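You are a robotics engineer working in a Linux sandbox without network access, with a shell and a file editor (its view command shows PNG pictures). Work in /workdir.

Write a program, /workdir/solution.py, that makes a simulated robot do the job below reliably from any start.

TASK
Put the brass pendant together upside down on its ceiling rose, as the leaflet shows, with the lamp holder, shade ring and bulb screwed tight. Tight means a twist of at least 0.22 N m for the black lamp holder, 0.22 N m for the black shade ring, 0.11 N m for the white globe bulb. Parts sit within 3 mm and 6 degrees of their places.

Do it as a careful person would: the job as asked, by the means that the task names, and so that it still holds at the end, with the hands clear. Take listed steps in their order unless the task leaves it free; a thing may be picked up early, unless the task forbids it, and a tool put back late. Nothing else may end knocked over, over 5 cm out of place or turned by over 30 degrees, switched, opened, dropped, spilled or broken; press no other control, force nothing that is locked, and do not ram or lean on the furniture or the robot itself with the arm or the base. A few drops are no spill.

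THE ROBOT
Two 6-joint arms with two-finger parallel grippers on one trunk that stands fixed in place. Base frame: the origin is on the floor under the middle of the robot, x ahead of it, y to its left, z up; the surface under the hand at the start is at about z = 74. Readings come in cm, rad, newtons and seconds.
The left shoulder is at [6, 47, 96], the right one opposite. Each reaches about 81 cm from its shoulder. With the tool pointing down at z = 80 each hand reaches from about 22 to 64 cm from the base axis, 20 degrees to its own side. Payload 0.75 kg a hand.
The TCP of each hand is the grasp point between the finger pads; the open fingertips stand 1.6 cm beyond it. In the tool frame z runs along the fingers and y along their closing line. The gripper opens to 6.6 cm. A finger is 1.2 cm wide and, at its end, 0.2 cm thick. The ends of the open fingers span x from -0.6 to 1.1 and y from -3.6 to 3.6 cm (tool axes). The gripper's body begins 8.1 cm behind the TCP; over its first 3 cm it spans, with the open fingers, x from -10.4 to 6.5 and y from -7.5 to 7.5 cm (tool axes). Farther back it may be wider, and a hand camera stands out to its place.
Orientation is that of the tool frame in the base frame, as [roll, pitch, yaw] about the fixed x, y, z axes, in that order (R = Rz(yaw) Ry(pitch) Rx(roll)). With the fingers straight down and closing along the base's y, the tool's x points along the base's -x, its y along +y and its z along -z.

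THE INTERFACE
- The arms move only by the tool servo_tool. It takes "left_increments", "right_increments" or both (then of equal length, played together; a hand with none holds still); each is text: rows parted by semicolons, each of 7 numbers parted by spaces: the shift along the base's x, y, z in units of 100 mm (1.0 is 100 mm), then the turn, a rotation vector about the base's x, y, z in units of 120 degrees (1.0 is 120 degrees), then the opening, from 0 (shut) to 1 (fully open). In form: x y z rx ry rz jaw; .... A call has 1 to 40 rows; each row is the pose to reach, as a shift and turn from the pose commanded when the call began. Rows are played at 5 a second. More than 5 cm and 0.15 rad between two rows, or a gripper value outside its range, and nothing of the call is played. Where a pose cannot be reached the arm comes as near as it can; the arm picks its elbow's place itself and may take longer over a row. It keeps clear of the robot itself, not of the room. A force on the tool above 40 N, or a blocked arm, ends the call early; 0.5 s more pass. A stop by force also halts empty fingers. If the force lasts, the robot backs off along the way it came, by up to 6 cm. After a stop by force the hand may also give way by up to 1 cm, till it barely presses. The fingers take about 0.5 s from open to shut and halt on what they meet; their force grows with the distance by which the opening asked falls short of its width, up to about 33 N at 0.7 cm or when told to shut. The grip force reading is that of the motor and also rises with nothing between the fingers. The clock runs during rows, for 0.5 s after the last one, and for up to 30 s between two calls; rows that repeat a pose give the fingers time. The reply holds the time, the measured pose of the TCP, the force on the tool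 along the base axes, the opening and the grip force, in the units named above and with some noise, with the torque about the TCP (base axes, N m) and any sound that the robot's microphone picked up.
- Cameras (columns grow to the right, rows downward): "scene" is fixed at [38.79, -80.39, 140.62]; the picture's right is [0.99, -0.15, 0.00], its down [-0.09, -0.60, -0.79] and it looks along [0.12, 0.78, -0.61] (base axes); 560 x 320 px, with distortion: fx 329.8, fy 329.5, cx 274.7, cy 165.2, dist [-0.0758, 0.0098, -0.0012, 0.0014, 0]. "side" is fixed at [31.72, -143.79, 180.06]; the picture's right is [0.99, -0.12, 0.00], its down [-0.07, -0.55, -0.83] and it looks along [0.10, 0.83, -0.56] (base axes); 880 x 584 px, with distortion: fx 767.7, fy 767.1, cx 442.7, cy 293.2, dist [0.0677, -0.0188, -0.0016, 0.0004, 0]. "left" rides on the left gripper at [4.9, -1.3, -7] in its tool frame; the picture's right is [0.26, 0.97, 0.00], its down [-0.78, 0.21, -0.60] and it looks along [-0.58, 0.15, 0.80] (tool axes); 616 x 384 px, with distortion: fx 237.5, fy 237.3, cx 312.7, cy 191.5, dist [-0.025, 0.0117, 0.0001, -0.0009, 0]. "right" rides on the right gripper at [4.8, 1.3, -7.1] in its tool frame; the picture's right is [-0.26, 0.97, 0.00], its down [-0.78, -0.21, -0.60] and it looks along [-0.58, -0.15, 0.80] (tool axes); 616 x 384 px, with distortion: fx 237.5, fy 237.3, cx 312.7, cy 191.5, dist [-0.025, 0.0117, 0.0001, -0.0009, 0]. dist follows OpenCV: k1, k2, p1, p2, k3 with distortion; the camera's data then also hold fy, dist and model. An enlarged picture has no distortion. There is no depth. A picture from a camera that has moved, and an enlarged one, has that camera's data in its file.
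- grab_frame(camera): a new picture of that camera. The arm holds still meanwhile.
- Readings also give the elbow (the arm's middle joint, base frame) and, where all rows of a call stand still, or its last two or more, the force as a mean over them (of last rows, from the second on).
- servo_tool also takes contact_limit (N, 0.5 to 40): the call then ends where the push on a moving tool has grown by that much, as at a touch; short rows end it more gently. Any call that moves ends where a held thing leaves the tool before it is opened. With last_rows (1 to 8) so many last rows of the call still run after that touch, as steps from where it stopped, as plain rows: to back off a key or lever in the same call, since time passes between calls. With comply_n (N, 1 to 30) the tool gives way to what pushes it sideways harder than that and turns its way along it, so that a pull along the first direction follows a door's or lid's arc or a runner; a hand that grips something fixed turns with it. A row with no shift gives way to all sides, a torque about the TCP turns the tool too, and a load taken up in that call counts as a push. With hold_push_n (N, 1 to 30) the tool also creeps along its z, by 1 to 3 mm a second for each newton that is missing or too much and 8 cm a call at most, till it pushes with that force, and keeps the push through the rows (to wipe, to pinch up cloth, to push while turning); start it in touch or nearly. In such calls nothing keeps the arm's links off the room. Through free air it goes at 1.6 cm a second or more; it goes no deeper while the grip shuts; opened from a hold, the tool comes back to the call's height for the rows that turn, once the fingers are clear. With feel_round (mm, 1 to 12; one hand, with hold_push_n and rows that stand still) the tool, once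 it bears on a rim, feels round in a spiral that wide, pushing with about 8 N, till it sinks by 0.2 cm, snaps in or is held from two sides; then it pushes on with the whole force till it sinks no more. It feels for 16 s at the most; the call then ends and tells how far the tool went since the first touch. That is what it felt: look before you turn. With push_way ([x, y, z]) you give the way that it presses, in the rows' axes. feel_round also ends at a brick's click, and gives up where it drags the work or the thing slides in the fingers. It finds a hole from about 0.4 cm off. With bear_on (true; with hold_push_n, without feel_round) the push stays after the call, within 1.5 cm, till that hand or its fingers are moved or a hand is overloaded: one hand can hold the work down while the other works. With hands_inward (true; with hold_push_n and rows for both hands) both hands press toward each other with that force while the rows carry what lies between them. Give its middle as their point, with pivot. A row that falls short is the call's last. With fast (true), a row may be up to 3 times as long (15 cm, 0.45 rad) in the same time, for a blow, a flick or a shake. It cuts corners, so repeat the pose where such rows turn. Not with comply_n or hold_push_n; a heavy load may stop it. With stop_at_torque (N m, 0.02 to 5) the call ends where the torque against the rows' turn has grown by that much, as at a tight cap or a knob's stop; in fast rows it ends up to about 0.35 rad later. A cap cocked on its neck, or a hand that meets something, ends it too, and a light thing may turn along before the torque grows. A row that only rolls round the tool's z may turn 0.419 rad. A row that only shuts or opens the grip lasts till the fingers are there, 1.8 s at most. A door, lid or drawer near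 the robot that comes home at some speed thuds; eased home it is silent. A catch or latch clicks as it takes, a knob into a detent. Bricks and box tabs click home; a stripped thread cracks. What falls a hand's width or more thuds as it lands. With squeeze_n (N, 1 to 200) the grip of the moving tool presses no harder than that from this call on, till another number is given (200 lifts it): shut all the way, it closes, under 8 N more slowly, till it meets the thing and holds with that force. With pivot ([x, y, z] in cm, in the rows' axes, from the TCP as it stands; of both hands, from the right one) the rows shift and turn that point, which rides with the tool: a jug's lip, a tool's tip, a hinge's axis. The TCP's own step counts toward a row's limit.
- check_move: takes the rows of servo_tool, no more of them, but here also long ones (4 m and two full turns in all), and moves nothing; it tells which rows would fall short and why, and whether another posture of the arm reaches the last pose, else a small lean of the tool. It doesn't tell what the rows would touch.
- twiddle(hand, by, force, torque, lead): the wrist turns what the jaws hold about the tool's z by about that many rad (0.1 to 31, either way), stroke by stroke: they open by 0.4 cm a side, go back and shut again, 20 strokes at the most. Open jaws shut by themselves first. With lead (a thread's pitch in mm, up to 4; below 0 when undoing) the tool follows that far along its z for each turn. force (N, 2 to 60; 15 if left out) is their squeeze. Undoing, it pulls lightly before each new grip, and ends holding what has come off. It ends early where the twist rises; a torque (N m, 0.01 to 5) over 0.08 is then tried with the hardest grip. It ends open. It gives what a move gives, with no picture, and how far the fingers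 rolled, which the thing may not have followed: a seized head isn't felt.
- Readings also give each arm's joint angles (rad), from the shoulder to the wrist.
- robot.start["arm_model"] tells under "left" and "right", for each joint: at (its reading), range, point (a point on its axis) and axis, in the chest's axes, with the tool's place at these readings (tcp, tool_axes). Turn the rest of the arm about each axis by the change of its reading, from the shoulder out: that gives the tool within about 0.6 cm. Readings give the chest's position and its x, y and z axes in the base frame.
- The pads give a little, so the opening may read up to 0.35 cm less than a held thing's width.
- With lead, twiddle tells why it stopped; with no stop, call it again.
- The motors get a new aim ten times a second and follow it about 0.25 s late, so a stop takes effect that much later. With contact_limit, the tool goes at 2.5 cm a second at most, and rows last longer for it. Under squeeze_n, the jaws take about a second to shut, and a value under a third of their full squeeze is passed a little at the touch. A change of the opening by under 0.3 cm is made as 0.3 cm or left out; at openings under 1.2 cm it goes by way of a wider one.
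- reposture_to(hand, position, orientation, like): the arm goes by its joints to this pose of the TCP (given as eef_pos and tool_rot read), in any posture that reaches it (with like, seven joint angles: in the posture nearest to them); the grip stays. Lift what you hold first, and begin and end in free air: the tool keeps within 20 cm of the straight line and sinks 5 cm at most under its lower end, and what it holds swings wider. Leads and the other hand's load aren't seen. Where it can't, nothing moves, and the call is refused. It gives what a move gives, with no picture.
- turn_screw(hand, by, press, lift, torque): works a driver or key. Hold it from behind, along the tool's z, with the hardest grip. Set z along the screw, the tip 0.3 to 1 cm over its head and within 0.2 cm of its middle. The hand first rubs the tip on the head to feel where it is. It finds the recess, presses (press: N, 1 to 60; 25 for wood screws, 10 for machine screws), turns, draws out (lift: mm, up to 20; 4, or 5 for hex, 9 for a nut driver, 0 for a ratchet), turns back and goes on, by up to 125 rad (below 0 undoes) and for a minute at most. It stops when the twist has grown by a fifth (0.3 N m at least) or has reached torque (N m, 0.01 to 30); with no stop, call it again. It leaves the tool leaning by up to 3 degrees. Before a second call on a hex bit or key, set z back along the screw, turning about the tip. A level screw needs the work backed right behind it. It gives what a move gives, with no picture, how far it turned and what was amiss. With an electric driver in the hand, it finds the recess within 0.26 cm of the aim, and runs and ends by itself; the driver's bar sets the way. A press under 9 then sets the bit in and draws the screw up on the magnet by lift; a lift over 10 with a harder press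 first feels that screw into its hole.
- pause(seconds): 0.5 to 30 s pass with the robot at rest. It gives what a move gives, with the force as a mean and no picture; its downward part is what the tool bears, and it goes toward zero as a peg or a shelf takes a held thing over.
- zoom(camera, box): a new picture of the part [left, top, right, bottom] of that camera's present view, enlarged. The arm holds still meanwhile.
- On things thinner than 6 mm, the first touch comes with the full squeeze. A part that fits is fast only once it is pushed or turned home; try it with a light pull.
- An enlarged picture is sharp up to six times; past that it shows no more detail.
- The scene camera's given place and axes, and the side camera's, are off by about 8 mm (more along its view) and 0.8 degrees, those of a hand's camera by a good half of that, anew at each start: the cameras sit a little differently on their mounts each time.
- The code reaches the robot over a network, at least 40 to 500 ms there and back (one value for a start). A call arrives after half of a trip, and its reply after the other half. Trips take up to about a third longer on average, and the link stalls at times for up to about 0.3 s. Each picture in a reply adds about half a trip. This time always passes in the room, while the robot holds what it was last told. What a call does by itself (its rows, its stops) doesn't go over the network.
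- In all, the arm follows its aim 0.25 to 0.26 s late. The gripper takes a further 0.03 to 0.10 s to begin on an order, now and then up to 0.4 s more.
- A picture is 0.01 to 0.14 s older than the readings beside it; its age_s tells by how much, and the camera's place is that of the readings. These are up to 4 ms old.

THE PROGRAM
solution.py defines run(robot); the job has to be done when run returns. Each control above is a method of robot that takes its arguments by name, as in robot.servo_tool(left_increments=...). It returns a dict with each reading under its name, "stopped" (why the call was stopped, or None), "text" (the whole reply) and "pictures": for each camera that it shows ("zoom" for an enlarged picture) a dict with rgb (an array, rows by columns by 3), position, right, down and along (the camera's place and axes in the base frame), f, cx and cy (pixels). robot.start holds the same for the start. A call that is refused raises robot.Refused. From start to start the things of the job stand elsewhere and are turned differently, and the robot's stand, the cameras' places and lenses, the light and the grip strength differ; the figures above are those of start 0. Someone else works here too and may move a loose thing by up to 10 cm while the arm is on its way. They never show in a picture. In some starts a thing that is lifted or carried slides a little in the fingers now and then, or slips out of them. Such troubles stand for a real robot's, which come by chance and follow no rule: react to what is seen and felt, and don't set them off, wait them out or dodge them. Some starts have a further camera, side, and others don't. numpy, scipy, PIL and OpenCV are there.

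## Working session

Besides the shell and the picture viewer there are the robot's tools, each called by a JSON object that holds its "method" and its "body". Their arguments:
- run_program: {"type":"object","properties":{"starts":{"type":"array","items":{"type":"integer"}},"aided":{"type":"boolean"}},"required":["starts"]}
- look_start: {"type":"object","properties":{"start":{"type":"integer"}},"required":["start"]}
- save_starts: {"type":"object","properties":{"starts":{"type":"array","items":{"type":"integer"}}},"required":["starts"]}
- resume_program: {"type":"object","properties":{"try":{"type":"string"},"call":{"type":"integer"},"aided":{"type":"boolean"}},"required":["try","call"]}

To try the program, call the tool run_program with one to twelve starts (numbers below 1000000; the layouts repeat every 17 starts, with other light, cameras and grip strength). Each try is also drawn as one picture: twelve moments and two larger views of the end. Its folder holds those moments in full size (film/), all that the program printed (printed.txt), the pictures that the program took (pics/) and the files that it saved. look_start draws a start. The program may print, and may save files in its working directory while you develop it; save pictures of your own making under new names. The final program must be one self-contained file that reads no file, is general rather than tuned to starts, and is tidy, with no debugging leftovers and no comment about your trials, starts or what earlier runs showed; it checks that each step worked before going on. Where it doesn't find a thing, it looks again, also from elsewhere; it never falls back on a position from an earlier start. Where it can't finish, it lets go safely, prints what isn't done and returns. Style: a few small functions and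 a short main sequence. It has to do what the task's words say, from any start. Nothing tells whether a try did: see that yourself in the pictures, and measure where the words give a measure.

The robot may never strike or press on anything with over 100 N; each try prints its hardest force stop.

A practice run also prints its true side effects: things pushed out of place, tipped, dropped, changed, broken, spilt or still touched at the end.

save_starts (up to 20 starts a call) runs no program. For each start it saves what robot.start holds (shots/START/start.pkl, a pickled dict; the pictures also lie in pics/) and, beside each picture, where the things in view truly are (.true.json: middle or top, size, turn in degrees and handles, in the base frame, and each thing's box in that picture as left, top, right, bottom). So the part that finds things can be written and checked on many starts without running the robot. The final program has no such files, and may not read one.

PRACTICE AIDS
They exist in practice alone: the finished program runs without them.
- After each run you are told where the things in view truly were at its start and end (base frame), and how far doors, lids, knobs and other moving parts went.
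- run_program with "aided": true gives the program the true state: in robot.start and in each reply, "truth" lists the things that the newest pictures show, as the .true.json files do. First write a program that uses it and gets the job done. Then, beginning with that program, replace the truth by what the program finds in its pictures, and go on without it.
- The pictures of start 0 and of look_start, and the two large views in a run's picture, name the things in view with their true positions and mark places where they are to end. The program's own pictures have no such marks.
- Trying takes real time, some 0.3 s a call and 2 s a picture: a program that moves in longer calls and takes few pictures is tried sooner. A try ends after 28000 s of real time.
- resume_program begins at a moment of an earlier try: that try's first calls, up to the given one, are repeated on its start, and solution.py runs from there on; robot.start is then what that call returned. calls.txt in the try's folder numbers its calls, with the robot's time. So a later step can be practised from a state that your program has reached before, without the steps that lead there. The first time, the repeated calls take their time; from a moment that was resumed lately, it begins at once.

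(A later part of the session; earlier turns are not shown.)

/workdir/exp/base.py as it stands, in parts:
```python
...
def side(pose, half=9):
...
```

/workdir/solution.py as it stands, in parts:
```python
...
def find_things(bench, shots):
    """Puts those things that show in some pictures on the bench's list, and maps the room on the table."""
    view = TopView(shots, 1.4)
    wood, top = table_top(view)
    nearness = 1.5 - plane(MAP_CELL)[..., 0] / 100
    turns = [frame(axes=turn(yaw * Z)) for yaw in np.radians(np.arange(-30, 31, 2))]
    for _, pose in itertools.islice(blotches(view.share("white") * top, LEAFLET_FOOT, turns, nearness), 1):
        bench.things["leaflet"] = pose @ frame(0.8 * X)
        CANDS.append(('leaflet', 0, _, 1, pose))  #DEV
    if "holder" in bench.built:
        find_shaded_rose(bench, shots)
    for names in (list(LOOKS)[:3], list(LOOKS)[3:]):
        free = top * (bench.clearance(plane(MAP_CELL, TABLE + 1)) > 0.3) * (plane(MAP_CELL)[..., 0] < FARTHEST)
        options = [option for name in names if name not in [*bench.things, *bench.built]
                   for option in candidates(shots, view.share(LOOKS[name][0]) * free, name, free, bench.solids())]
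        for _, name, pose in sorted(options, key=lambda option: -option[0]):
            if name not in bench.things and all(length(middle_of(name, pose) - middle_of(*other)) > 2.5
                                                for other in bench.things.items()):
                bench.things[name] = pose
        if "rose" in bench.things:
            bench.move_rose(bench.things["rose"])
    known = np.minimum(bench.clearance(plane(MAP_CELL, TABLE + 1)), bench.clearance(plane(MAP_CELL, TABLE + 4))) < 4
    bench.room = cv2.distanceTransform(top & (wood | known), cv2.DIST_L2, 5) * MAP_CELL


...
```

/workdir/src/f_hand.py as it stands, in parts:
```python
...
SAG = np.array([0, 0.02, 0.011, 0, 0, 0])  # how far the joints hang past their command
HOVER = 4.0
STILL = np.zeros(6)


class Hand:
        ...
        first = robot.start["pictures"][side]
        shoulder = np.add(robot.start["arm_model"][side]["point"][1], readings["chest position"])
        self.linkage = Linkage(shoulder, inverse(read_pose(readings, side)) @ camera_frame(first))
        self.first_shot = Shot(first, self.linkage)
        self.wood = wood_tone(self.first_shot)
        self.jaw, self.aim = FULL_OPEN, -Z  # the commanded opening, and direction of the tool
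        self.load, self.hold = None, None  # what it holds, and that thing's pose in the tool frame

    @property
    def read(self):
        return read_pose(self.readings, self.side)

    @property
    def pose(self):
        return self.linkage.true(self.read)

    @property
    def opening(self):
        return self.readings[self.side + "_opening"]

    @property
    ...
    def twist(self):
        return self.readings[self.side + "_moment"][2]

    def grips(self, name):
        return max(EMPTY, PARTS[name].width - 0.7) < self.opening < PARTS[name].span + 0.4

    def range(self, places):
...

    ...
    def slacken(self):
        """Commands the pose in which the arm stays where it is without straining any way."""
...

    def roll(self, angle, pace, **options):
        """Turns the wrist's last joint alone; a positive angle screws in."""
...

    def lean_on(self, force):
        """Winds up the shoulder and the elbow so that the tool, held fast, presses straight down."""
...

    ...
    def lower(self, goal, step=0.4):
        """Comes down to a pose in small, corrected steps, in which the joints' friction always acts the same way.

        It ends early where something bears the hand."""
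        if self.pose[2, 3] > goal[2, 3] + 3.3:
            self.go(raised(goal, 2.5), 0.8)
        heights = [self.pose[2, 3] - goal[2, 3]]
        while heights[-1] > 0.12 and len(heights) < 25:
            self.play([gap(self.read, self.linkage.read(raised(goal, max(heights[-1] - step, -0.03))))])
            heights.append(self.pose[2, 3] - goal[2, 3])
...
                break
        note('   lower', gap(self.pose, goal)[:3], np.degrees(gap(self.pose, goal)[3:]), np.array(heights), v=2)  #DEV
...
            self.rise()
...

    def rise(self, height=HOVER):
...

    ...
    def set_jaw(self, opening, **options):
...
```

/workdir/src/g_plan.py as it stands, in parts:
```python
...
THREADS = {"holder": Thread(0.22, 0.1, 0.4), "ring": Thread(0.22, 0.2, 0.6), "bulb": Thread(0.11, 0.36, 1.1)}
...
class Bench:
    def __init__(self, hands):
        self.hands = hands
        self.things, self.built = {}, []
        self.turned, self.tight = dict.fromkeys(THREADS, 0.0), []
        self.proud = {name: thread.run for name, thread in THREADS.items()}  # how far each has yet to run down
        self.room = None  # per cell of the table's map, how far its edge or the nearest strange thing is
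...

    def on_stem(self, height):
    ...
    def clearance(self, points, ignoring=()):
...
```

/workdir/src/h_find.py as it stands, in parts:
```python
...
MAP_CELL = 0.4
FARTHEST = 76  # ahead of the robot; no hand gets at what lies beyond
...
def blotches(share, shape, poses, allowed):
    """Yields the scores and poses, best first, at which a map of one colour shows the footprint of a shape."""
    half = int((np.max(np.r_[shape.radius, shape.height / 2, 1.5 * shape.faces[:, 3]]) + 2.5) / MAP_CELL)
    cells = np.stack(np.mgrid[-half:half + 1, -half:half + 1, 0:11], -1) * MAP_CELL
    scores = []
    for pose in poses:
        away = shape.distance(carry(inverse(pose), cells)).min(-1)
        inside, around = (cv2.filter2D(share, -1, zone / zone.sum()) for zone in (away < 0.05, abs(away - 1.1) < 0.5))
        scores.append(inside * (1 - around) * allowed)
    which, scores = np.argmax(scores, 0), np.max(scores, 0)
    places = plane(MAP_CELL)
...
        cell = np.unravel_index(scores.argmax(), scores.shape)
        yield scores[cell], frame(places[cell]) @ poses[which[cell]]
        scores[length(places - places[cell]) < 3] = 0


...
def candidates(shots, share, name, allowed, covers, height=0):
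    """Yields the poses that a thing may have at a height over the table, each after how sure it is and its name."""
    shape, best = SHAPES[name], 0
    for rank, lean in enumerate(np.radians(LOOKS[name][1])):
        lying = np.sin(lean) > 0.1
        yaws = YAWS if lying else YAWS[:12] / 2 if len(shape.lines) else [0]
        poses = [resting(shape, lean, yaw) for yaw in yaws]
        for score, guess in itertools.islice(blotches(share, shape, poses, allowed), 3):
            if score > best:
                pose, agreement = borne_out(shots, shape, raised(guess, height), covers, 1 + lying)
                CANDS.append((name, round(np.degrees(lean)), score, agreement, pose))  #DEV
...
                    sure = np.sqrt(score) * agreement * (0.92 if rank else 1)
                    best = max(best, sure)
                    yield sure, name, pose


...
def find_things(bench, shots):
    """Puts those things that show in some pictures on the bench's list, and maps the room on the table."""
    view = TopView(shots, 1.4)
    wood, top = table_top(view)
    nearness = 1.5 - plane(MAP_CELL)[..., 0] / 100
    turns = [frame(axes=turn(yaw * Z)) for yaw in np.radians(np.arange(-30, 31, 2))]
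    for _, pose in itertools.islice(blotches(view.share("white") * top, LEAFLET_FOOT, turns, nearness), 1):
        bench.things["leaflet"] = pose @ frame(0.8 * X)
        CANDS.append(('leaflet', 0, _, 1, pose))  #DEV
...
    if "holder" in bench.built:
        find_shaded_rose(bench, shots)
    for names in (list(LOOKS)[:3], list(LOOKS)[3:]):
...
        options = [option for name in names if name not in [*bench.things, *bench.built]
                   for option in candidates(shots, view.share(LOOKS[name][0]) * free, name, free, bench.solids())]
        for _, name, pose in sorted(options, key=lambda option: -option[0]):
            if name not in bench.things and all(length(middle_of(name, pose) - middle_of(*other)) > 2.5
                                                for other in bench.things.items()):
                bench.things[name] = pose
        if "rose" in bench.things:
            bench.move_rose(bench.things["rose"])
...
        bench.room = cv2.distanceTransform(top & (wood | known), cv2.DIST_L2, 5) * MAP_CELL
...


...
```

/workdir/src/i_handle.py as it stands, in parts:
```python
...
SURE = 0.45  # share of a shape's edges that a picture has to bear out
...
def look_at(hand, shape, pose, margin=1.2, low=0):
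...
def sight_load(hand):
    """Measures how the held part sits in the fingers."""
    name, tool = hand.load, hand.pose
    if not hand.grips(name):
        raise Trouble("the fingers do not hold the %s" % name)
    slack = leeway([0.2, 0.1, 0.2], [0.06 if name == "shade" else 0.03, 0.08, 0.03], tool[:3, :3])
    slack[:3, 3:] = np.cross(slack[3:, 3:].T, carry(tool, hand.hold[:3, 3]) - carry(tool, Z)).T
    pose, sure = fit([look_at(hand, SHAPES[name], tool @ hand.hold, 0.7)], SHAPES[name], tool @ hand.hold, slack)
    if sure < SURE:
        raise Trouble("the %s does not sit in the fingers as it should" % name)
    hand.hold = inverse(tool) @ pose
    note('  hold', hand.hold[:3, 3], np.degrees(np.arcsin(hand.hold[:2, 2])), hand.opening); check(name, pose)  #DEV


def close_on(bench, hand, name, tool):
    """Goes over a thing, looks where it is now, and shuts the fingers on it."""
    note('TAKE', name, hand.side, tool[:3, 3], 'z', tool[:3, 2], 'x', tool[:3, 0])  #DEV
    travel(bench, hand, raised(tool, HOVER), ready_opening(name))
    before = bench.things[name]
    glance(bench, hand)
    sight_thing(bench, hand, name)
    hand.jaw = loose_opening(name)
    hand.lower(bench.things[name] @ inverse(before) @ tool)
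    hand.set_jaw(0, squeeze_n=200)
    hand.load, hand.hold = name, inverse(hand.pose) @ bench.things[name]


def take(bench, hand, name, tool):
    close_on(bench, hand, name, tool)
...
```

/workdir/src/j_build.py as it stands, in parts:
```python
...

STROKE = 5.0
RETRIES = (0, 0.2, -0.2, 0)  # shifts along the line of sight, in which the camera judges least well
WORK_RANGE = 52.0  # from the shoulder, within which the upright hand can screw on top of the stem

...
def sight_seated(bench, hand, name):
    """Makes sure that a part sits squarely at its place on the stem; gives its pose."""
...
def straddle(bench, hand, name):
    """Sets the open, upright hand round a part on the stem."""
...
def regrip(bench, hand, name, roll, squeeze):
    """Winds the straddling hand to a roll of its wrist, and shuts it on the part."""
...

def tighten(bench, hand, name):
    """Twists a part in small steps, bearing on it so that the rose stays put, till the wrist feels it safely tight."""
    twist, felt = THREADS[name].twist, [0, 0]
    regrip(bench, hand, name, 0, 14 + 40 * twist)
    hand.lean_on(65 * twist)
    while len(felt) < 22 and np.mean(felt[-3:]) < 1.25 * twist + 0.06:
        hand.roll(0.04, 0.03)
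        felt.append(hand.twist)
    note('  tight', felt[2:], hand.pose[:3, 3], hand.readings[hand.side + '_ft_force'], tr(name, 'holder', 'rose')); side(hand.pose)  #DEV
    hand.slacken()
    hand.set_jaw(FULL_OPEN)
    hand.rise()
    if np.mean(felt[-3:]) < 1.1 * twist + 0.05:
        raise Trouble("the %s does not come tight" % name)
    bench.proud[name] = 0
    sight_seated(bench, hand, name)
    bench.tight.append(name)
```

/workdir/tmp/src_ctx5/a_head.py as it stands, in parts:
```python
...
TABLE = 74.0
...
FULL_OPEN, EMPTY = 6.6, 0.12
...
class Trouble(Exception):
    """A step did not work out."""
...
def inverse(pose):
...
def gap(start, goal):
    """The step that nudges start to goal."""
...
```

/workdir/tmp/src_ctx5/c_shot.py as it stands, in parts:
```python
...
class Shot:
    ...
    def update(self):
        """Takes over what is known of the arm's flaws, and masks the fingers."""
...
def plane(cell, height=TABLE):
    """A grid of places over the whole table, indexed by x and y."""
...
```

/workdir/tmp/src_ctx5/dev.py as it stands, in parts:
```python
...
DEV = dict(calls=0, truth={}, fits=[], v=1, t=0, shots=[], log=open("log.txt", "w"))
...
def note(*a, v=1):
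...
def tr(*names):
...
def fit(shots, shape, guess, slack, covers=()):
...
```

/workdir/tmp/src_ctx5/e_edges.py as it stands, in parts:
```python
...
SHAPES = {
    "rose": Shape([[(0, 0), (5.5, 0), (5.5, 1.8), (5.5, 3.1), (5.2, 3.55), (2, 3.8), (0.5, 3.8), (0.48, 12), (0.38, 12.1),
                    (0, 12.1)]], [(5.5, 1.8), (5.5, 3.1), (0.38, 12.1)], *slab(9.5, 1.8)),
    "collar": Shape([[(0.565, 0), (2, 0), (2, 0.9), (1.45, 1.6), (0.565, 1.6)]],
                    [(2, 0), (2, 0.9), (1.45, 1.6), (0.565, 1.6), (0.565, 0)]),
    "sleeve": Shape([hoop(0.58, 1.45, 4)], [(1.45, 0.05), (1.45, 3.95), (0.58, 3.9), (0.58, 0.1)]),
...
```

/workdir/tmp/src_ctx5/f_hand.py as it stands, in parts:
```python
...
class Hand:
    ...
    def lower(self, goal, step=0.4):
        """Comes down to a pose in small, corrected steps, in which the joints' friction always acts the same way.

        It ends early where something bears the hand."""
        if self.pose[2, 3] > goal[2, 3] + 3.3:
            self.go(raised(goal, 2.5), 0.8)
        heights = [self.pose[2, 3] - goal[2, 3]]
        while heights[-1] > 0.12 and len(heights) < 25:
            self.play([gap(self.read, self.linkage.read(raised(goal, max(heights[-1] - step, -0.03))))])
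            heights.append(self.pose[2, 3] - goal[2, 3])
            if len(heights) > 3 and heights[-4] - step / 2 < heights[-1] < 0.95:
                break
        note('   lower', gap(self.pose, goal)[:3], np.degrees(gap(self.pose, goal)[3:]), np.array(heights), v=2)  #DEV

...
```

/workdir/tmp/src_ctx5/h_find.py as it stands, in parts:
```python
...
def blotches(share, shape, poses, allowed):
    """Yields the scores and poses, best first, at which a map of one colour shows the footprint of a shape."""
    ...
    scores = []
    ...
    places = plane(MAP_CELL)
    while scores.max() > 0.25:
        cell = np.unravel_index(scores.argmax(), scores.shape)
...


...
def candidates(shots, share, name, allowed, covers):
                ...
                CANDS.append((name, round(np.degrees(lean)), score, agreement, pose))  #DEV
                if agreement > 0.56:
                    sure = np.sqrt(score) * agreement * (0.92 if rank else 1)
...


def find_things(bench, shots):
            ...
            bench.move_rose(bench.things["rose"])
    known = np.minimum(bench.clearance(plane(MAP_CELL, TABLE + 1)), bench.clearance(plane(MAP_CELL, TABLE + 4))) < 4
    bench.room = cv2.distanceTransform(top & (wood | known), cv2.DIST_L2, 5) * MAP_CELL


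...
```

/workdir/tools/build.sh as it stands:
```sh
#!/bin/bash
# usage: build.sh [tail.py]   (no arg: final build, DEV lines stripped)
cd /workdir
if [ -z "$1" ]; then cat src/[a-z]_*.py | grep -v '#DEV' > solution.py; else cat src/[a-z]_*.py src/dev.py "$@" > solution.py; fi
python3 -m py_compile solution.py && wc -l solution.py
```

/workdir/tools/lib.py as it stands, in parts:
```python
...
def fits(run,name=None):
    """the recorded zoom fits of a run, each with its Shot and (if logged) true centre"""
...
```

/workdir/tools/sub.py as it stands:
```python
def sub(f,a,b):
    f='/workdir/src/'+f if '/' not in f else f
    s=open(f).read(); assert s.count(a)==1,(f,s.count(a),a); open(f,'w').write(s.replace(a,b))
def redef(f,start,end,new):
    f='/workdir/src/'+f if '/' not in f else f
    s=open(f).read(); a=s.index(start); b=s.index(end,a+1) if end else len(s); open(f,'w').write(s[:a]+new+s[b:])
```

```bash
cd /workdir && python3 - <<'E'
import sys; sys.path.insert(0,'tools')
from sub import *
sub('h_find.py','while scores.max() > 0.25:','while scores.max() > 0.33:')
sub('h_find.py','if agreement > 0.56:','if agreement > 0.58:')
sub('h_find.py','''        free = top * (bench.clearance(plane(MAP_CELL, TABLE + 1)) > 0.3) * (plane(MAP_CELL)[..., 0] < FARTHEST)
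''','''        free = area * (bench.clearance(plane(MAP_CELL, TABLE + 1)) > 0.3)
''')
sub('h_find.py','''    if "holder" in bench.built:
''','''    area = (bench.room > 0 if bench.mapped else top) * (plane(MAP_CELL)[..., 0] < FARTHEST)
    if "holder" in bench.built:
''')
sub('h_find.py','''    known = np.minimum(bench.clearance(plane(MAP_CELL, TABLE + 1)), bench.clearance(plane(MAP_CELL, TABLE + 4))) < 4
    bench.room = cv2.distanceTransform(top & (wood | known), cv2.DIST_L2, 5) * MAP_CELL
''','''    if not bench.mapped:
        known = np.minimum(*(bench.clearance(plane(MAP_CELL, TABLE + height)) for height in (1, 4))) < 4
        bench.room = cv2.distanceTransform(top & (wood | known), cv2.DIST_L2, 5) * MAP_CELL
        bench.mapped = len(bench.things) == len(SHAPES)
''')
sub('g_plan.py','''nearest strange thing is
''','''nearest strange thing is
        self.mapped = False  # whether that map was made with all things accounted for
''')
sub('f_hand.py','''            if len(heights) > 3 and heights[-4] - step / 2 < heights[-1] < 0.95:
                break
''','''            patience = 3 if heights[-1] < 0.95 else int(2.4 / step)
            if len(heights) > patience and heights[-1] > heights[-1 - patience] - step / 2:
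                break
''')
sub('f_hand.py','''np.array(heights), v=2)  #DEV
''','''np.array(heights), v=2)  #DEV
        if heights[-1] > 1.4:
            self.rise()
            raise Trouble("something is in the way under the %s hand" % self.side)
''')
E
cat > tmp/t.py <<'E'
exec(open('/workdir/tools/lib.py').read())
for run,nm in (('027_start69','washer'),('025_start59','holder'),('027_start62','shade')):
  for F in fits(run,nm):
    if F['q']<.45:
        for k in (2,3,4):
            p,q=fit([F['shot']],SHAPES[nm],F['guess'],F['slack']*k); g=gap(F['guess'],p); R=F['shot'].tool[:3,:3]; print(run,F['call'],k,'%.2f'%q,g[:3]@R,np.degrees(g[3:]@R))
E
python3 tmp/t.py; grep -h "lower" runs/027*/log.txt | python3 -c "
import sys,re,numpy as np
H=[np.array(re.findall(r'\[([^\[\]]*)\]',l)[-1].split(),float) for l in sys.stdin]
print(len(H),max(map(len,H)),sorted(h[-1] for h in H)[-8:],max(max([0]+[k for k in range(1,9) for i in range(k,len(h)) if h[i]>h[i-k]-.15 and h[i]>.95]) for h in H))"
```

```text
027_start69 380 2 0.72 [-0.04 -0.57 -0.17] [-0.31  0.29 -1.41]
027_start69 380 3 0.72 [-0.04 -0.57 -0.17] [-0.38  0.27 -1.42]
027_start69 380 4 0.72 [-0.04 -0.57 -0.17] [-0.4   0.27 -1.43]
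025_start59 380 2 0.34 [ 0.34 -0.33 -0.11] [-1.41  7.17 -4.23]
025_start59 380 3 0.33 [ 0.31 -0.32 -0.11] [-1.34  6.09 -4.28]
025_start59 380 4 0.37 [ 0.32 -0.35 -0.11] [-1.84  7.62 -5.77]
025_start59 455 2 0.30 [ 0.14  0.23 -0.31] [-0.58 -7.49  2.02]
025_start59 455 3 0.31 [-0.06  0.1   0.  ] [ 0.44 -0.76 -2.67]
025_start59 455 4 0.33 [ 0.2  -0.06 -0.9 ] [  1.02 -15.73  -0.23]
025_start59 533 2 0.32 [ 0.24  0.04 -0.17] [ 0.2  -4.55 -0.12]
025_start59 533 3 0.32 [ 0.29  0.12 -0.29] [ 0.28 -6.75 -0.26]
025_start59 533 4 0.32 [ 0.29  0.12 -0.29] [ 0.27 -6.82 -0.22]
027_start62 383 2 0.41 [ 0.82 -0.25  0.46] [ 4.07 12.27  1.63]
027_start62 383 3 0.41 [ 0.82 -0.23  0.51] [ 3.93 12.13  1.62]
027_start62 383 4 0.42 [ 0.8  -0.17  0.64] [ 3.61 11.67  1.57]
027_start62 458 2 0.24 [ 1.99 -0.31  0.14] [ 1.86 15.41 -2.21]
027_start62 458 3 0.29 [ 2.15 -0.54  0.21] [ 4.59 14.22 -3.98]
027_start62 458 4 0.32 [ 1.89 -0.66  0.47] [ 5.01 12.44 -3.2 ]
283 24 [np.float64(0.76), np.float64(0.78), np.float64(0.79), np.float64(0.83), np.float64(0.89), np.float64(0.9), np.float64(0.92), np.float64(0.94)] 8
```

```bash
cd /workdir && grep "lower" runs/02[567]*/log.txt | python3 -c "
import sys,re,numpy as np
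np.set_printoptions(linewidth=200)
for l in sys.stdin:
    h=np.array(re.findall(r'\[([^\[\]]*)\]',l)[-1].split(),float)
    k=max([0]+[k for k in range(1,12) for i in range(k,len(h)) if h[i]>h[i-k]-.15 and h[i]>.95])
    if k>3: print(l[5:32],k,h)"; python3 tools/brief.py 027 | grep "d\[.*d\[\|feel\|sank" | sed -e 's/ r[0-9] [0-9]*//g; s/T\[.*//; s/<<.*>>/FEEL/' | cut -c1-200
```

```text
025_start40/log.txt:[146 23 5 [3.25 3.2  2.9  2.91 2.9  2.92 2.97 2.78 2.61 2.38 2.21 1.99 1.59 1.52 1.14 1.08 0.92 0.5  0.42 0.06]
025_start40/log.txt:[190 29 5 [ 2.41  2.21  2.19  2.18  2.18  2.17  2.09  1.6   1.6   1.52  1.38  1.17  0.91  0.67  0.33  0.19 -0.08]
025_start40/log.txt:[307 43 6 [ 1.7   1.31  1.12  1.12  1.13  1.13  1.12  1.1   1.09  0.69  0.66  0.49  0.3   0.2  -0.03]
025_start40/log.txt:[440 62 6 [2.68 2.39 2.08 2.1  2.15 2.38 2.49 2.41 2.14 1.91 1.39 1.34 1.18 0.94 0.71 0.24 0.11]
025_start40/log.txt:[526 72 6 [2.86 2.74 2.66 2.65 2.65 2.8  2.72 2.6  2.52 2.24 2.06 1.87 1.48 1.42 1.12 0.83 0.57 0.32 0.08]
025_start43/log.txt:[142 22 4 [2.6  2.38 2.31 2.22 2.23 2.24 2.05 2.   1.94 1.65 1.39 1.17 1.04 0.79 0.47 0.29 0.05]
025_start43/log.txt:[185 28 9 [1.85 1.77 1.59 1.31 1.23 1.36 1.47 1.48 1.5  1.42 1.26 1.28 1.24 0.75 0.58 0.06]
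025_start46/log.txt:[218 38 7 [ 3.15  3.16  3.55  3.87  3.9   3.62  3.47  3.3   2.8   2.79  2.74  2.21  2.19  1.87  1.33  1.3   1.28  0.62  0.39  0.37 -0.29]
025_start46/log.txt:[304 48 8 [ 1.46  1.11  1.18  1.58  1.66  1.6   1.65  1.38  1.38  0.81  0.77  0.67  0.33  0.26 -0.17]
025_start46/log.txt:[349 54 4 [2.35 2.1  2.2  2.15 2.1  1.98 1.66 1.45 1.34 1.28 1.08 0.96 0.63 0.31 0.09]
025_start46/log.txt:[694 10 4 [3.06 2.83 2.82 2.83 3.01 2.91 2.59 2.51 2.19 2.08 1.88 1.8  1.27 1.08 0.79 0.71 0.63 0.07]
025_start59/log.txt:[141 23 5 [ 1.57  1.29  1.07  1.09  1.1   1.11  1.11  1.1   0.86  0.74  0.52  0.33  0.25 -0.3 ]
025_start59/log.txt:[258 38 6 [ 1.62  1.34  1.35  1.37  1.38  1.41  1.39  1.26  0.88  0.57  0.53  0.46 -0.09]
025_start61/log.txt:[229 39 5 [ 1.72  1.45  1.44  1.45  1.45  1.45  1.44  1.12  0.96  0.81  0.47  0.3  -0.02]
025_start61/log.txt:[310 50 4 [1.99 1.7  1.75 1.67 1.62 1.58 1.32 0.99 0.76 0.67 0.64 0.42 0.38 0.27 0.03]
025_start61/log.txt:[511 77 6 [1.75 1.56 1.54 1.55 1.54 1.53 1.54 1.42 0.93 0.86 0.59 0.47 0.25 0.06]
025_start61/log.txt:[630 94 7 [3.16 3.2  3.65 3.73 3.61 3.47 3.26 3.2  2.89 2.84 2.56 2.22 1.96 1.74 1.31 1.24 1.1  0.83 0.56 0.54 0.53 0.08]
026_start48/log.txt:[254 48 7 [ 3.26  3.02  3.04  3.22  3.25  3.27  3.38  3.12  2.98  2.84  2.48  2.18  1.83  1.66  1.37  1.03  0.93  0.56  0.42  0.23 -0.23]
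026_start48/log.txt:[295 54 6 [ 1.72  1.49  1.55  1.56  1.52  1.48  1.32  1.46  1.25  0.93  0.75  0.58  0.53  0.21 -0.06]
026_start48/log.txt:[527 96 4 [ 2.48  2.13  1.96  1.74  1.75  1.85  1.92  1.62  1.52  1.37  1.18  1.05  0.65  0.42  0.17 -0.1 ]
026_start48/log.txt:[705 12 4 [2.76 2.57 2.4  2.36 2.3  2.29 2.31 2.16 1.82 1.86 1.56 1.4  1.24 0.74 0.72 0.51 0.1 ]
027_start62/log.txt:[115 23 4 [ 2.93  2.74  2.6   2.61  2.57  2.56  2.5   2.3   2.36  2.17  2.07  1.9   1.63  1.36  1.09  0.88  0.63  0.4   0.18 -0.17]
027_start63/log.txt:[169 29 7 [3.26 3.26 3.25 3.15 3.4  3.43 3.3  3.27 3.03 3.08 2.9  2.33 1.89 1.87 1.15 1.15 1.16 0.81 0.37 0.07]
027_start63/log.txt:[207 34 5 [1.67 1.02 0.57 0.32 0.34 0.4  0.96 0.78]
027_start63/log.txt:[253 40 9 [ 1.9   1.54  1.5   2.09  2.24  2.3   2.32  2.13  1.85  1.75  1.43  1.33  1.04  0.53  0.29  0.23 -0.26]
027_start63/log.txt:[289 44 6 [1.45 1.19 1.08 1.   1.01 0.95 0.82 0.99 1.01 0.94]
027_start63/log.txt:[484 74 5 [2.99 2.77 2.66 2.6  2.67 2.68 2.69 2.46 2.07 2.01 1.74 1.6  1.47 1.33 1.12 0.8  0.59 0.39 0.19 0.03]
027_start65/log.txt:[146 23 7 [ 2.68  2.35  2.27  2.29  2.37  2.61  2.61  2.42  2.26  2.12  1.65  1.22  1.21  0.66  0.59  0.46  0.37  0.31 -0.18]
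027_start65/log.txt:[455 71 5 [2.87 2.67 2.59 2.55 2.55 2.54 2.52 2.45 2.09 1.83 1.66 1.35 1.13 0.91 0.76 0.69 0.51 0.08]
027_start65/log.txt:[500 76 6 [ 2.48  2.15  2.14  2.13  2.2   2.21  2.04  2.01  1.76  1.54  1.44  1.13  0.98  0.7   0.48  0.25 -0.02]
027_start66/log.txt:[158 26 7 [ 2.96  2.69  2.75  2.79  2.8   2.76  2.78  2.73  2.79  2.31  2.15  1.8   1.79  1.65  1.43  1.2   1.01  0.71  0.51  0.24 -0.08]
027_start66/log.txt:[441 66 4 [ 2.71  2.44  2.45  2.27  2.28  2.29  2.28  2.26  2.01  1.93  1.71  1.35  1.19  0.77  0.54  0.37  0.2  -0.02]
027_start67/log.txt:[222 39 6 [1.17 1.03 1.08 1.1  1.26 1.29 1.32 0.91 0.77 0.49 0.53 0.36 0.01]
027_start67/log.txt:[313 52 5 [ 2.96  2.86  2.89  2.94  2.87  2.88  2.49  2.29  2.14  2.03  1.68  1.39  1.16  0.89  0.64  0.37  0.23 -0.04]
027_start67/log.txt:[480 77 4 [2.94 2.77 2.42 2.21 2.25 2.25 2.28 2.19 2.03 1.98 1.84 1.61 1.39 1.13 0.85 0.52 0.3  0.06]
027_start68/log.txt:[226 40 6 [ 2.07  1.81  1.59  1.54  1.89  1.89  1.88  1.84  1.62  1.4   0.97  0.73  0.34  0.18 -0.14]
027_start68/log.txt:[340 57 6 [ 2.6   2.59  2.61  2.77  2.76  2.63  2.46  2.19  2.06  1.84  1.47  1.14  1.09  0.96  0.69  0.35  0.13 -0.19]
027_start69/log.txt:[99 210 11 [ 2.61  2.9   2.96  2.78  2.54  2.55  2.76  2.79  2.94  2.92  2.75  2.72  2.38  2.27  1.75  1.7   1.42  0.91  0.88  0.38  0.17  0.2  -0.43]
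027_start69/log.txt:[227 40 5 [2.42 2.12 2.1  2.23 2.25 2.26 2.12 1.96 1.65 1.48 1.29 1.1  0.7  0.44 0.16 0.15 0.15 0.15]
027_start69/log.txt:[358 65 5 [ 3.22  3.14  3.06  3.1   3.25  3.16  2.87  2.82  2.55  2.07  2.01  1.7   1.59  1.34  0.96  0.65  0.41  0.26 -0.04]
027_start69/log.txt:[670 12 9 [3.21 3.02 3.07 3.12 3.32 3.43 3.3  3.14 2.93 3.08 2.54 2.54 2.35 2.08 1.96 1.77 1.43 0.99 0.98 0.73 0.17 0.01]
027_start70/log.txt:[93 158 5 [2.7  2.45 2.34 2.25 2.26 2.29 2.27 2.22 1.94 1.66 1.63 1.44 1.29 0.91 0.64 0.35 0.25 0.04]
027_start70/log.txt:[170 25 4 [ 2.75  2.4   2.31  2.16  2.14  2.15  2.14  2.07  1.89  1.87  1.74  1.47  1.04  1.    0.65  0.55  0.25 -0.04]
027_start70/log.txt:[277 38 5 [1.92 1.63 1.55 1.21 1.22 1.23 1.24 1.2  1.22 0.79 0.82 0.54 0.11]
027_start70/log.txt:[446 61 4 [2.74 2.52 2.31 2.29 2.3  2.3  2.33 2.1  2.12 1.87 1.76 1.63 1.19 0.8  0.61 0.54 0.29 0.05]
027_start71/log.txt:[139 22 6 [1.6  1.47 1.48 1.5  1.5  1.49 1.49 1.3  1.08 0.91 0.66 0.52 0.11]
027_start71/log.txt:[181 27 5 [ 2.68  2.47  2.26  2.25  2.29  2.35  2.24  2.23  2.07  2.01  1.73  1.55  1.24  0.82  0.71  0.25 -0.08]
027_start71/log.txt:[226 32 4 [ 3.16  2.95  2.94  2.78  2.78  2.85  2.6   2.34  2.24  1.99  1.78  1.57  1.34  1.01  0.84  0.72  0.51  0.22 -0.07]
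027_start71/log.txt:[266 36 4 [2.24 2.   1.91 1.86 1.86 1.87 1.83 1.41 1.27 1.26 0.74 0.72 0.52 0.21 0.09]
027_start71/log.txt:[389 53 5 [ 2.57  2.46  2.47  2.46  2.46  2.48  2.1   2.03  1.8   1.33  1.2   0.98  0.8   0.78  0.54  0.26  0.14 -0.05]
027_start71/log.txt:[498 70 4 [ 2.71  2.77  2.88  2.72  2.66  2.19  1.76  1.63  1.6   1.53  1.42  1.05  0.82  0.66  0.36  0.17 -0.02]
027_start72/log.txt:[123 22 6 [2.19 1.97 1.97 2.4  2.55 2.34 2.04 2.03 1.39 1.29 1.1  0.76 0.75 0.18 0.03]
027_start72/log.txt:[167 28 5 [2.64 2.45 2.34 2.21 2.2  2.24 2.25 2.22 1.86 1.88 1.6  1.27 1.23 0.93 0.82 0.54 0.06]
027_start72/log.txt:[242 38 6 [1.88 1.62 1.63 1.58 1.59 1.6  1.6  1.54 1.23 1.2  0.93 0.89 0.34 0.17 0.  ]
027_start72/log.txt:[285 43 4 [2.4  2.24 2.16 2.09 2.08 2.   1.99 1.98 1.93 1.63 1.39 1.11 0.87 0.51 0.41 0.09]
027_start72/log.txt:[466 74 4 [ 1.99  1.73  1.61  1.51  1.47  1.38  1.37  1.37  1.35  1.08  0.79  0.78  0.73  0.3   0.17 -0.12]
027_start72/log.txt:[553 84 7 [ 3.25  3.02  2.67  2.68  2.69  2.7   2.62  2.62  2.58  2.55  2.43  2.14  1.77  1.55  1.26  0.98  0.81  0.63  0.34  0.18 -0.1 ]
027_start73/log.txt:[144 25 7 [2.93 2.88 3.12 3.47 3.41 3.25 2.99 2.8  2.71 2.38 2.25 1.58 1.37 1.3  0.89 0.76 0.61 0.04]
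027_start73/log.txt:[181 30 7 [ 1.32  1.07  1.07  1.12  1.54  1.56  1.53  1.28  1.16  0.33 -0.1 ]
027_start73/log.txt:[231 37 7 [ 3.27  3.04  2.76  2.62  2.64  2.64  2.88  3.    3.01  2.74  2.49  2.47  2.39  2.01  1.82  1.59  1.38  1.13  0.8   0.63  0.26 -0.14]
027_start73/log.txt:[281 43 7 [3.11 3.15 3.19 3.7  3.44 3.38 3.33 3.26 2.87 2.58 2.16 1.77 1.72 1.61 1.56 1.38 1.12 0.9  0.73 0.68 0.55 0.54 0.53 0.51]
255 holder:L12 d[-0.04 -0.04 -0.11] d[0.14 -0.11 -0.18] FEEL d[0.09 -0.24 -0.72]
175 sleeve:L22 d[0.07 -0.08 0.03] d[0.1 0. -0.29] FEEL d[0.05 -0.16 -3.02]
258 holder:L22 d[0.03 -0.08 0.19] d[0.1 -0.28 0.02] FEEL d[0.02 -0.21 -0.63] S(0.32 0.73 z-0.30)
191 boss:L22 d[0.07 0.03 0.15] d[0.14 0.03 0.07] FEEL d[-0.04 0.04 -2.84]
203 holder:L22 d[0. 0.11 0.01] d[0.09 -0.01 -0.16] FEEL d[0.04 -0.04 -0.74] r2[0.04 0. 0.26] 25
318 holder:L22 d[0.06 -0.09 0.08] d[0.15 -0.1 -0.06] FEEL d[0.08 -0.05 -0.8] r2[-0.04 0.01 0.33] 10 r0[0. 0.06 0.26] 25
263 sleeve:R0 d[-0.14 -0.09 0.17] d[0.03 -0.1 0.09] feel d[0.06 0.04 -6.71]
207 boss:R0 d[0.04 0.17 0.14] d[0.1 0.14 0.11] FEEL d[0.12 0.03 -2.89] dn-0.27
648 bulb:R-25 d[0.07 0.2 0.04] d[-0.07 0.08 -0.03] d[0.17 0.17 -0.72]
236 holder:L31 d[0.1 -0.13 -0.23] d[0.11 -0.11 -0.88] dn-0.28
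```

```bash
cd /workdir && python3 - <<'E'
import sys; sys.path.insert(0,'tools')
from sub import *
sub('f_hand.py','''            patience = 3 if heights[-1] < 0.95 else int(2.4 / step)
            if len(heights) > patience and heights[-1] > heights[-1 - patience] - step / 2:
''','''            if self.push > BLOCKED or len(heights) > 3 and heights[-4] - step / 2 < heights[-1] < 0.95:
''')
sub('f_hand.py','len(heights) < 25','len(heights) < 35')
sub('f_hand.py','np.array(heights), v=2)','np.array(heights), self.push, v=2)')
sub('f_hand.py','''    def grips(''','''    @property
    def push(self):
        return self.readings[self.side + "_ft_force"][2]

    def grips(''')
sub('f_hand.py','HOVER = 4.0\n','HOVER = 4.0\nBLOCKED = 22  # an upward push, in N, beyond what the joints\' friction feigns\n')
sub('i_handle.py','''    pose, sure = fit([look_at(hand, SHAPES[name], tool @ hand.hold, 0.7)], SHAPES[name], tool @ hand.hold, slack)
    if sure < SURE:
''','''    shots = [look_at(hand, SHAPES[name], tool @ hand.hold, 0.7)]
    pose, sure = fit(shots, SHAPES[name], tool @ hand.hold, slack)
    if sure < SURE:
        pose, sure = fit(shots, SHAPES[name], tool @ hand.hold, 2.5 * slack)
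    if sure < SURE:
''')
sub('i_handle.py','''inverse(hand.pose) @ bench.things[name]

''','''inverse(hand.pose) @ bench.things[name]
    hand.hold[1, 3] = (inverse(tool) @ before)[1, 3]  # the pads centre it

''')
E
cat tools/state.py; grep SAVED runs/027_start70/log.txt | tail -5
cat > exp/undo.py <<'E'
def EXPERIMENT(bench):
    hand = bench.hands[1]; name = "ring" if "bulb" not in bench.built else "bulb"; twist = THREADS[name].twist
    straddle(bench, hand, name)
    regrip(bench, hand, name, 0, 14 + 40 * twist)
    hand.lean_on(65 * max(twist, .15))
    def steps(a, n, stop=9):
        out = []
        for _ in range(n):
            hand.roll(a, 0.03); hand.readings.update(hand.robot.pause(seconds=1.0)); out.append((round(float(hand.wrist_roll), 3), hand.twist, DEV["truth"][name]["yaw"]))
            if hand.twist > stop: break
        note(a, " ".join("%.3f:%.2f:%d" % o for o in out), tr("rose", "holder"), v=0)
    steps(-0.03, 14); steps(0.04, 25, 1.25 * twist + .08); steps(-0.02, 20)
    raise SystemExit
E
```

```text
import sys,pickle,zlib
d=pickle.load(open(f'/workdir/runs/{sys.argv[1]}/dev.pkl','rb'))['saves']
if len(sys.argv)<3: print({k:(v['bench']['built'][-1:],v['bench']['tight'][-1:],[h[1] for h in v['hands']]) for k,v in d.items()}); sys.exit()
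s=d[int(sys.argv[2])]; s['call']=int(sys.argv[2])
open('/workdir/exp/state.py','w').write('import zlib\nSTATE = pickle.loads(zlib.decompress(%r))\n'%zlib.compress(pickle.dumps(s)))
[451 617s] SAVED
[490 659s] SAVED
[555 756s] SAVED
[631 851s] SAVED
[694 946s] SAVED
```

```bash
cd /workdir && python3 tools/state.py 027_start70 555; tools/build.sh exp/state.py exp/base.py exp/undo.py; grep " tight" runs/027_start70/log.txt | cut -c1-90
```

```text
1761 solution.py
[357 519s]   tight [0.23, 0.27, 0.23, 0.33, 0.37, 0.36] [ 50.26 -21.44  89.  ] [-0.1, -2.1
[550 751s]   tight [0.08, 0.13, 0.19, 0.29, 0.28, 0.3, 0.36, 0.37] [ 49.95 -21.52  89.  ] 
[686 936s]   tight [0.21, 0.26, 0.21] [ 50.04 -21.52  93.42] [-0.3, -0.1, 5.9] bulb [50.1,
```

{"method": "resume_program", "body": {"try": "027_start70", "call": 555, "aided": true}}

```text
start 70: the program ran to its end; ended at 880 s after 105 calls; force stops 0; side effects: pend washer is still touched; pend ring is still touched; picture: runs/028_start70/film.png
truly, at the start (base frame, cm): pendant ceiling rose middle [50.2, -21.4, 80.0], turned -178.0 degrees; small brass collar middle [41.4, -1.9, 74.8], turned -153.0 degrees; walnut sleeve middle [61.2, 15.7, 76.0], turned 124.0 degrees; wide brass boss middle [61.8, 0.6, 74.8], turned -96.0 degrees; brass dome shade middle [51.1, -49.3, 76.1], turned 81.0 degrees; red heat washer middle [34.5, -31.7, 74.4], turned -105.0 degrees; black lamp holder middle [34.1, -16.6, 76.3], turned -78.0 degrees; black shade ring middle [36.4, -46.8, 74.6], turned -70.0 degrees; white globe bulb middle [38.9, 20.6, 76.0], turned 85.0 degrees; bulb block middle [52.0, 16.0, 75.0], turned -90.0 degrees
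truly, at the end (base frame, cm): pendant ceiling rose middle [50.1, -21.6, 80.0], turned -179.0 degrees; small brass collar middle [50.0, -21.6, 78.6], turned 175.0 degrees; walnut sleeve middle [50.0, -21.6, 81.4], turned 63.0 degrees; wide brass boss middle [50.0, -21.6, 84.2], turned 143.0 degrees; brass dome shade middle [50.0, -21.5, 88.3], turned 165.0 degrees; red heat washer middle [50.0, -21.6, 86.9], turned -53.0 degrees; black lamp holder middle [50.1, -21.6, 87.3], turned -88.0 degrees; black shade ring middle [50.1, -21.6, 87.9], turned -136.0 degrees; white globe bulb middle [38.9, 20.6, 76.0], turned 85.0 degrees; pendant leaflet middle [81.4, -15.8, 87.3], turned -88.0 degrees; bulb block middle [52.0, 16.0, 75.0], turned -90.0 degrees
[604 810s] -0.03 -0.021:-0.08:-153 -0.051:-0.11:-153 -0.090:0.00:-153 -0.117:-0.04:-153 -0.140:-0.09:-153 -0.161:-0.15:-153 -0.179:-0.26:-152 -0.211:-0.24:-150 -0.242:-0.22:-149 -0.276:-0.27:-147 -0.306:-0.18:-145 -0.340:-0.21:-143 -0.372:-0.15:-142 -0.402:-0.19:-140 rose [50.1, -21.6, 80.0] yaw -179.0 tilt 0 | holder [50.1, -21.6, 87.3] yaw -92.0 tilt 0
[620 831s] 0.04 -0.400:0.17:-140 -0.366:0.17:-142 -0.324:0.23:-144 -0.286:0.23:-146 -0.255:0.26:-148 -0.208:0.27:-151 -0.179:0.25:-153 -0.141:0.37:-155 rose [50.1, -21.6, 80.0] yaw -179.0 tilt 0 | holder [50.1, -21.6, 87.3] yaw -106.0 tilt 0
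[660 880s] -0.02 -0.138:0.09:-155 -0.140:0.07:-155 -0.143:-0.17:-155 -0.152:-0.26:-155 -0.164:-0.33:-154 -0.189:-0.25:-152 -0.214:-0.30:-151 -0.233:-0.24:-150 -0.255:-0.25:-149 -0.275:-0.21:-148 -0.297:-0.22:-146 -0.323:-0.22:-145 -0.340:-0.19:-144 -0.357:-0.16:-143 -0.381:-0.19:-142 -0.396:-0.18:-141 -0.422:-0.16:-139 -0.444:-0.19:-138 -0.466:-0.16:-137 -0.486:-0.16:-136 rose [50.1, -21.6, 80.0] yaw -179.0 tilt 0 | holder [50.1, -21.6, 87.3] yaw -88.0 tilt 0
[660 880s] Traceback (most recent call last):
  File "solution.py", line 1745, in run
    try: _run(robot)
         ~~~~^^^^^^^
  File "solution.py", line 1644, in run
    if adopt(bench) and attempt(build, bench): return free_hands(bench)  #DEV
       ~~~~~^^^^^^^
  File "solution.py", line 1733, in adopt
    if "EXPERIMENT" in globals(): EXPERIMENT(bench)
                                  ~~~~~~~~~~^^^^^^^
  File "solution.py", line 1761, in EXPERIMENT
    raise SystemExit
SystemExit
```

```bash
cd /workdir; python3 - <<'E'
s=open('exp/undo.py').read()
s=s.replace("14 + 40 * twist)","200 if name == 'ring' else 24)").replace("65 * max(twist, .15)","22")
s=s.replace("steps(-0.03, 14); steps(0.04, 25, 1.25 * twist + .08); steps(-0.02, 20)\n    raise SystemExit","if name == 'bulb': steps(-0.03, 14)\n    steps(0.06, 28, 3.8 * twist)\n    globals()['build'] = lambda b: 0")
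open('exp/undo.py','w').write(s)
E
tools/build.sh exp/state.py exp/base.py exp/undo.py
```

```text
1762 solution.py
```

{"method": "resume_program", "body": {"try": "027_start70", "call": 555, "aided": true}}

```text
start 70: the program ran to its end; ended at 864 s after 83 calls; force stops 0; side effects: none; picture: runs/029_start70/film.png
truly, at the start (base frame, cm): pendant ceiling rose middle [50.2, -21.4, 80.0], turned -178.0 degrees; small brass collar middle [41.4, -1.9, 74.8], turned -153.0 degrees; walnut sleeve middle [61.2, 15.7, 76.0], turned 124.0 degrees; wide brass boss middle [61.8, 0.6, 74.8], turned -96.0 degrees; brass dome shade middle [51.1, -49.3, 76.1], turned 81.0 degrees; red heat washer middle [34.5, -31.7, 74.4], turned -105.0 degrees; black lamp holder middle [34.1, -16.6, 76.3], turned -78.0 degrees; black shade ring middle [36.4, -46.8, 74.6], turned -70.0 degrees; white globe bulb middle [38.9, 20.6, 76.0], turned 85.0 degrees; bulb block middle [52.0, 16.0, 75.0], turned -90.0 degrees
truly, at the end (base frame, cm): pendant ceiling rose middle [50.1, -21.9, 80.0], turned -178.0 degrees; small brass collar middle [50.1, -22.0, 78.6], turned 176.0 degrees; brass dome shade middle [50.1, -21.8, 88.3], turned 126.0 degrees; red heat washer middle [50.1, -21.9, 86.9], turned -92.0 degrees; black lamp holder middle [50.1, -21.9, 87.3], turned -121.0 degrees; black shade ring middle [50.1, -21.9, 87.9], turned -176.0 degrees; white globe bulb middle [38.9, 20.6, 76.0], turned 85.0 degrees
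[632 854s] 0.06 0.012:0.32:-155 0.070:0.37:-157 0.129:0.38:-160 0.198:0.31:-161 0.263:0.22:-161 0.301:0.45:-162 0.366:0.39:-164 0.425:0.36:-164 0.468:0.56:-166 0.518:0.66:-169 0.573:0.69:-171 0.641:0.60:-172 0.691:0.71:-173 0.750:0.74:-174 0.829:0.58:-175 0.927:0.14:-175 0.985:0.28:-176 1.030:0.30:-176 1.076:0.44:-177 1.136:0.47:-177 1.259:-0.05:-177 1.296:0.13:-177 1.351:0.22:-177 1.379:0.47:-177 1.487:0.01:-176 1.546:0.02:-176 1.606:-0.01:-176 1.666:-0.01:-176 rose [50.1, -21.9, 80.0] yaw -178.0 tilt 0 | holder [50.1, -21.9, 87.3] yaw -121.0 tilt 0
```

```bash
cd /workdir && python3 - <<'E'
import sys; sys.path.insert(0,'tools')
from sub import *
sub('f_hand.py','return self.readings[self.side + "_moment"][2]','return -self.read[:3, 2] @ self.readings[self.side + "_moment"]')
sub('exp/undo.py','hand.lean_on(22)','hand.lean_on(8)')
sub('exp/undo.py','else 24)','else 21)')
E
python3 tools/state.py 027_start70 694; tools/build.sh exp/state.py exp/base.py exp/undo.py
```

```text
1762 solution.py
```

{"method": "resume_program", "body": {"try": "027_start70", "call": 694, "aided": true}}

```text
start 70: the program ran to its end; ended at 1037 s after 72 calls; force stops 0; side effects: none; picture: runs/030_start70/film.png
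truly, at the start (base frame, cm): pendant ceiling rose middle [50.2, -21.4, 80.0], turned -178.0 degrees; small brass collar middle [41.4, -1.9, 74.8], turned -153.0 degrees; walnut sleeve middle [61.2, 15.7, 76.0], turned 124.0 degrees; wide brass boss middle [61.8, 0.6, 74.8], turned -96.0 degrees; brass dome shade middle [51.1, -49.3, 76.1], turned 81.0 degrees; red heat washer middle [34.5, -31.7, 74.4], turned -105.0 degrees; black lamp holder middle [34.1, -16.6, 76.3], turned -78.0 degrees; black shade ring middle [36.4, -46.8, 74.6], turned -70.0 degrees; white globe bulb middle [38.9, 20.6, 76.0], turned 85.0 degrees; bulb block middle [52.0, 16.0, 75.0], turned -90.0 degrees
truly, at the end (base frame, cm): pendant ceiling rose middle [50.1, -21.6, 80.0], turned -179.0 degrees; small brass collar middle [50.0, -21.6, 78.6], turned 175.0 degrees; brass dome shade middle [50.1, -21.5, 88.3], turned 141.0 degrees; red heat washer middle [50.0, -21.6, 86.9], turned -76.0 degrees; black lamp holder middle [50.1, -21.6, 87.3], turned -110.0 degrees; black shade ring middle [50.1, -21.6, 87.9], turned -159.0 degrees; white globe bulb middle [50.1, -21.6, 91.4], turned -124.0 degrees
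[740 999s] -0.03 -0.013:-0.18:-117 -0.036:-0.20:-116 -0.069:-0.21:-114 -0.104:-0.16:-112 -0.132:-0.18:-110 -0.167:-0.18:-108 -0.200:-0.15:-106 -0.231:-0.18:-105 -0.256:-0.14:-103 -0.292:-0.11:-101 -0.326:-0.09:-99 -0.356:-0.12:-98 -0.387:-0.10:-96 -0.421:-0.07:-94 rose [50.1, -21.6, 80.0] yaw -179.0 tilt 0 | holder [50.1, -21.6, 87.3] yaw -103.0 tilt 0
[760 1027s] 0.06 -0.385:0.08:-96 -0.328:0.15:-99 -0.271:0.15:-102 -0.214:0.15:-106 -0.157:0.20:-109 -0.092:0.21:-113 -0.033:0.19:-116 0.013:0.29:-119 0.064:0.39:-121 0.118:0.48:-124 rose [50.1, -21.6, 80.0] yaw -179.0 tilt 0 | holder [50.1, -21.6, 87.3] yaw -110.0 tilt 0
```

```bash
cd /workdir; python3 - <<'E'
import glob,re,numpy as np
for f in sorted(glob.glob('runs/02[257]*/log.txt')):
    L=open(f).read().split('\n'); v=[]
    for a,l in zip(L,L[1:]):
        m=re.search(r'stroke (\S+) (\S+) \[.*?\] (\w+)',l)
        if m and float(m[1])<(21 if m[3]=='holder' else 16): v.append(float(m[2]))
    if v: print(f[14:16],'%.3f±%.3f'%(np.mean(v),np.std(v)),end=' | ')
E
python3 - <<'E'
import sys; sys.path.insert(0,'/workdir/tools')
from sub import *
redef('j_build.py','def tighten',None,'''def tighten(bench, hand, name):
    """Twists a part in small steps, bearing on it so that the rose stays put, till the wrist feels it safely tight."""
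    twist, felt, most = THREADS[name].twist, [0, 0], 0
    regrip(bench, hand, name, 0, 12 + 80 * twist)
    hand.lean_on(65 * twist)
    width = hand.opening
    while len(felt) < 26 and most < 1.65 * twist and hand.opening > width - 0.15:
        hand.roll(0.04, 0.03)
        felt.append(hand.twist - WRIST_FRICTION)
        most = max(most, np.mean(felt[-3:]))
    note('  tight', np.round(felt[2:], 2).tolist(), hand.pose[:3, 3], hand.readings[hand.side + '_ft_force'], tr(name, 'holder', 'rose')); side(hand.pose)  #DEV
    hand.slacken()
    hand.set_jaw(FULL_OPEN)
    hand.rise()
    if most < 1.35 * twist:
        raise Trouble("the %s does not come tight" % name)
    bench.proud[name] = 0
    sight_seated(bench, hand, name)
    bench.tight.append(name)


''')
sub('j_build.py','STROKE = 5.0\n','STROKE = 5.0\nWRIST_FRICTION = 0.06  # N m\n')
E
```

```text
40 0.035±0.030 | 43 0.034±0.035 | 46 0.036±0.017 | 47 0.054±0.028 | 61 0.040±0.025 | 62 0.040±0.019 | 63 0.033±0.018 | 64 0.044±0.022 | 65 0.039±0.014 | 66 0.047±0.028 | 67 0.041±0.025 | 68 0.051±0.029 | 69 0.064±0.027 | 70 0.019±0.025 | 71 0.027±0.015 | 72 0.037±0.015 | 73 0.058±0.038 | 
```

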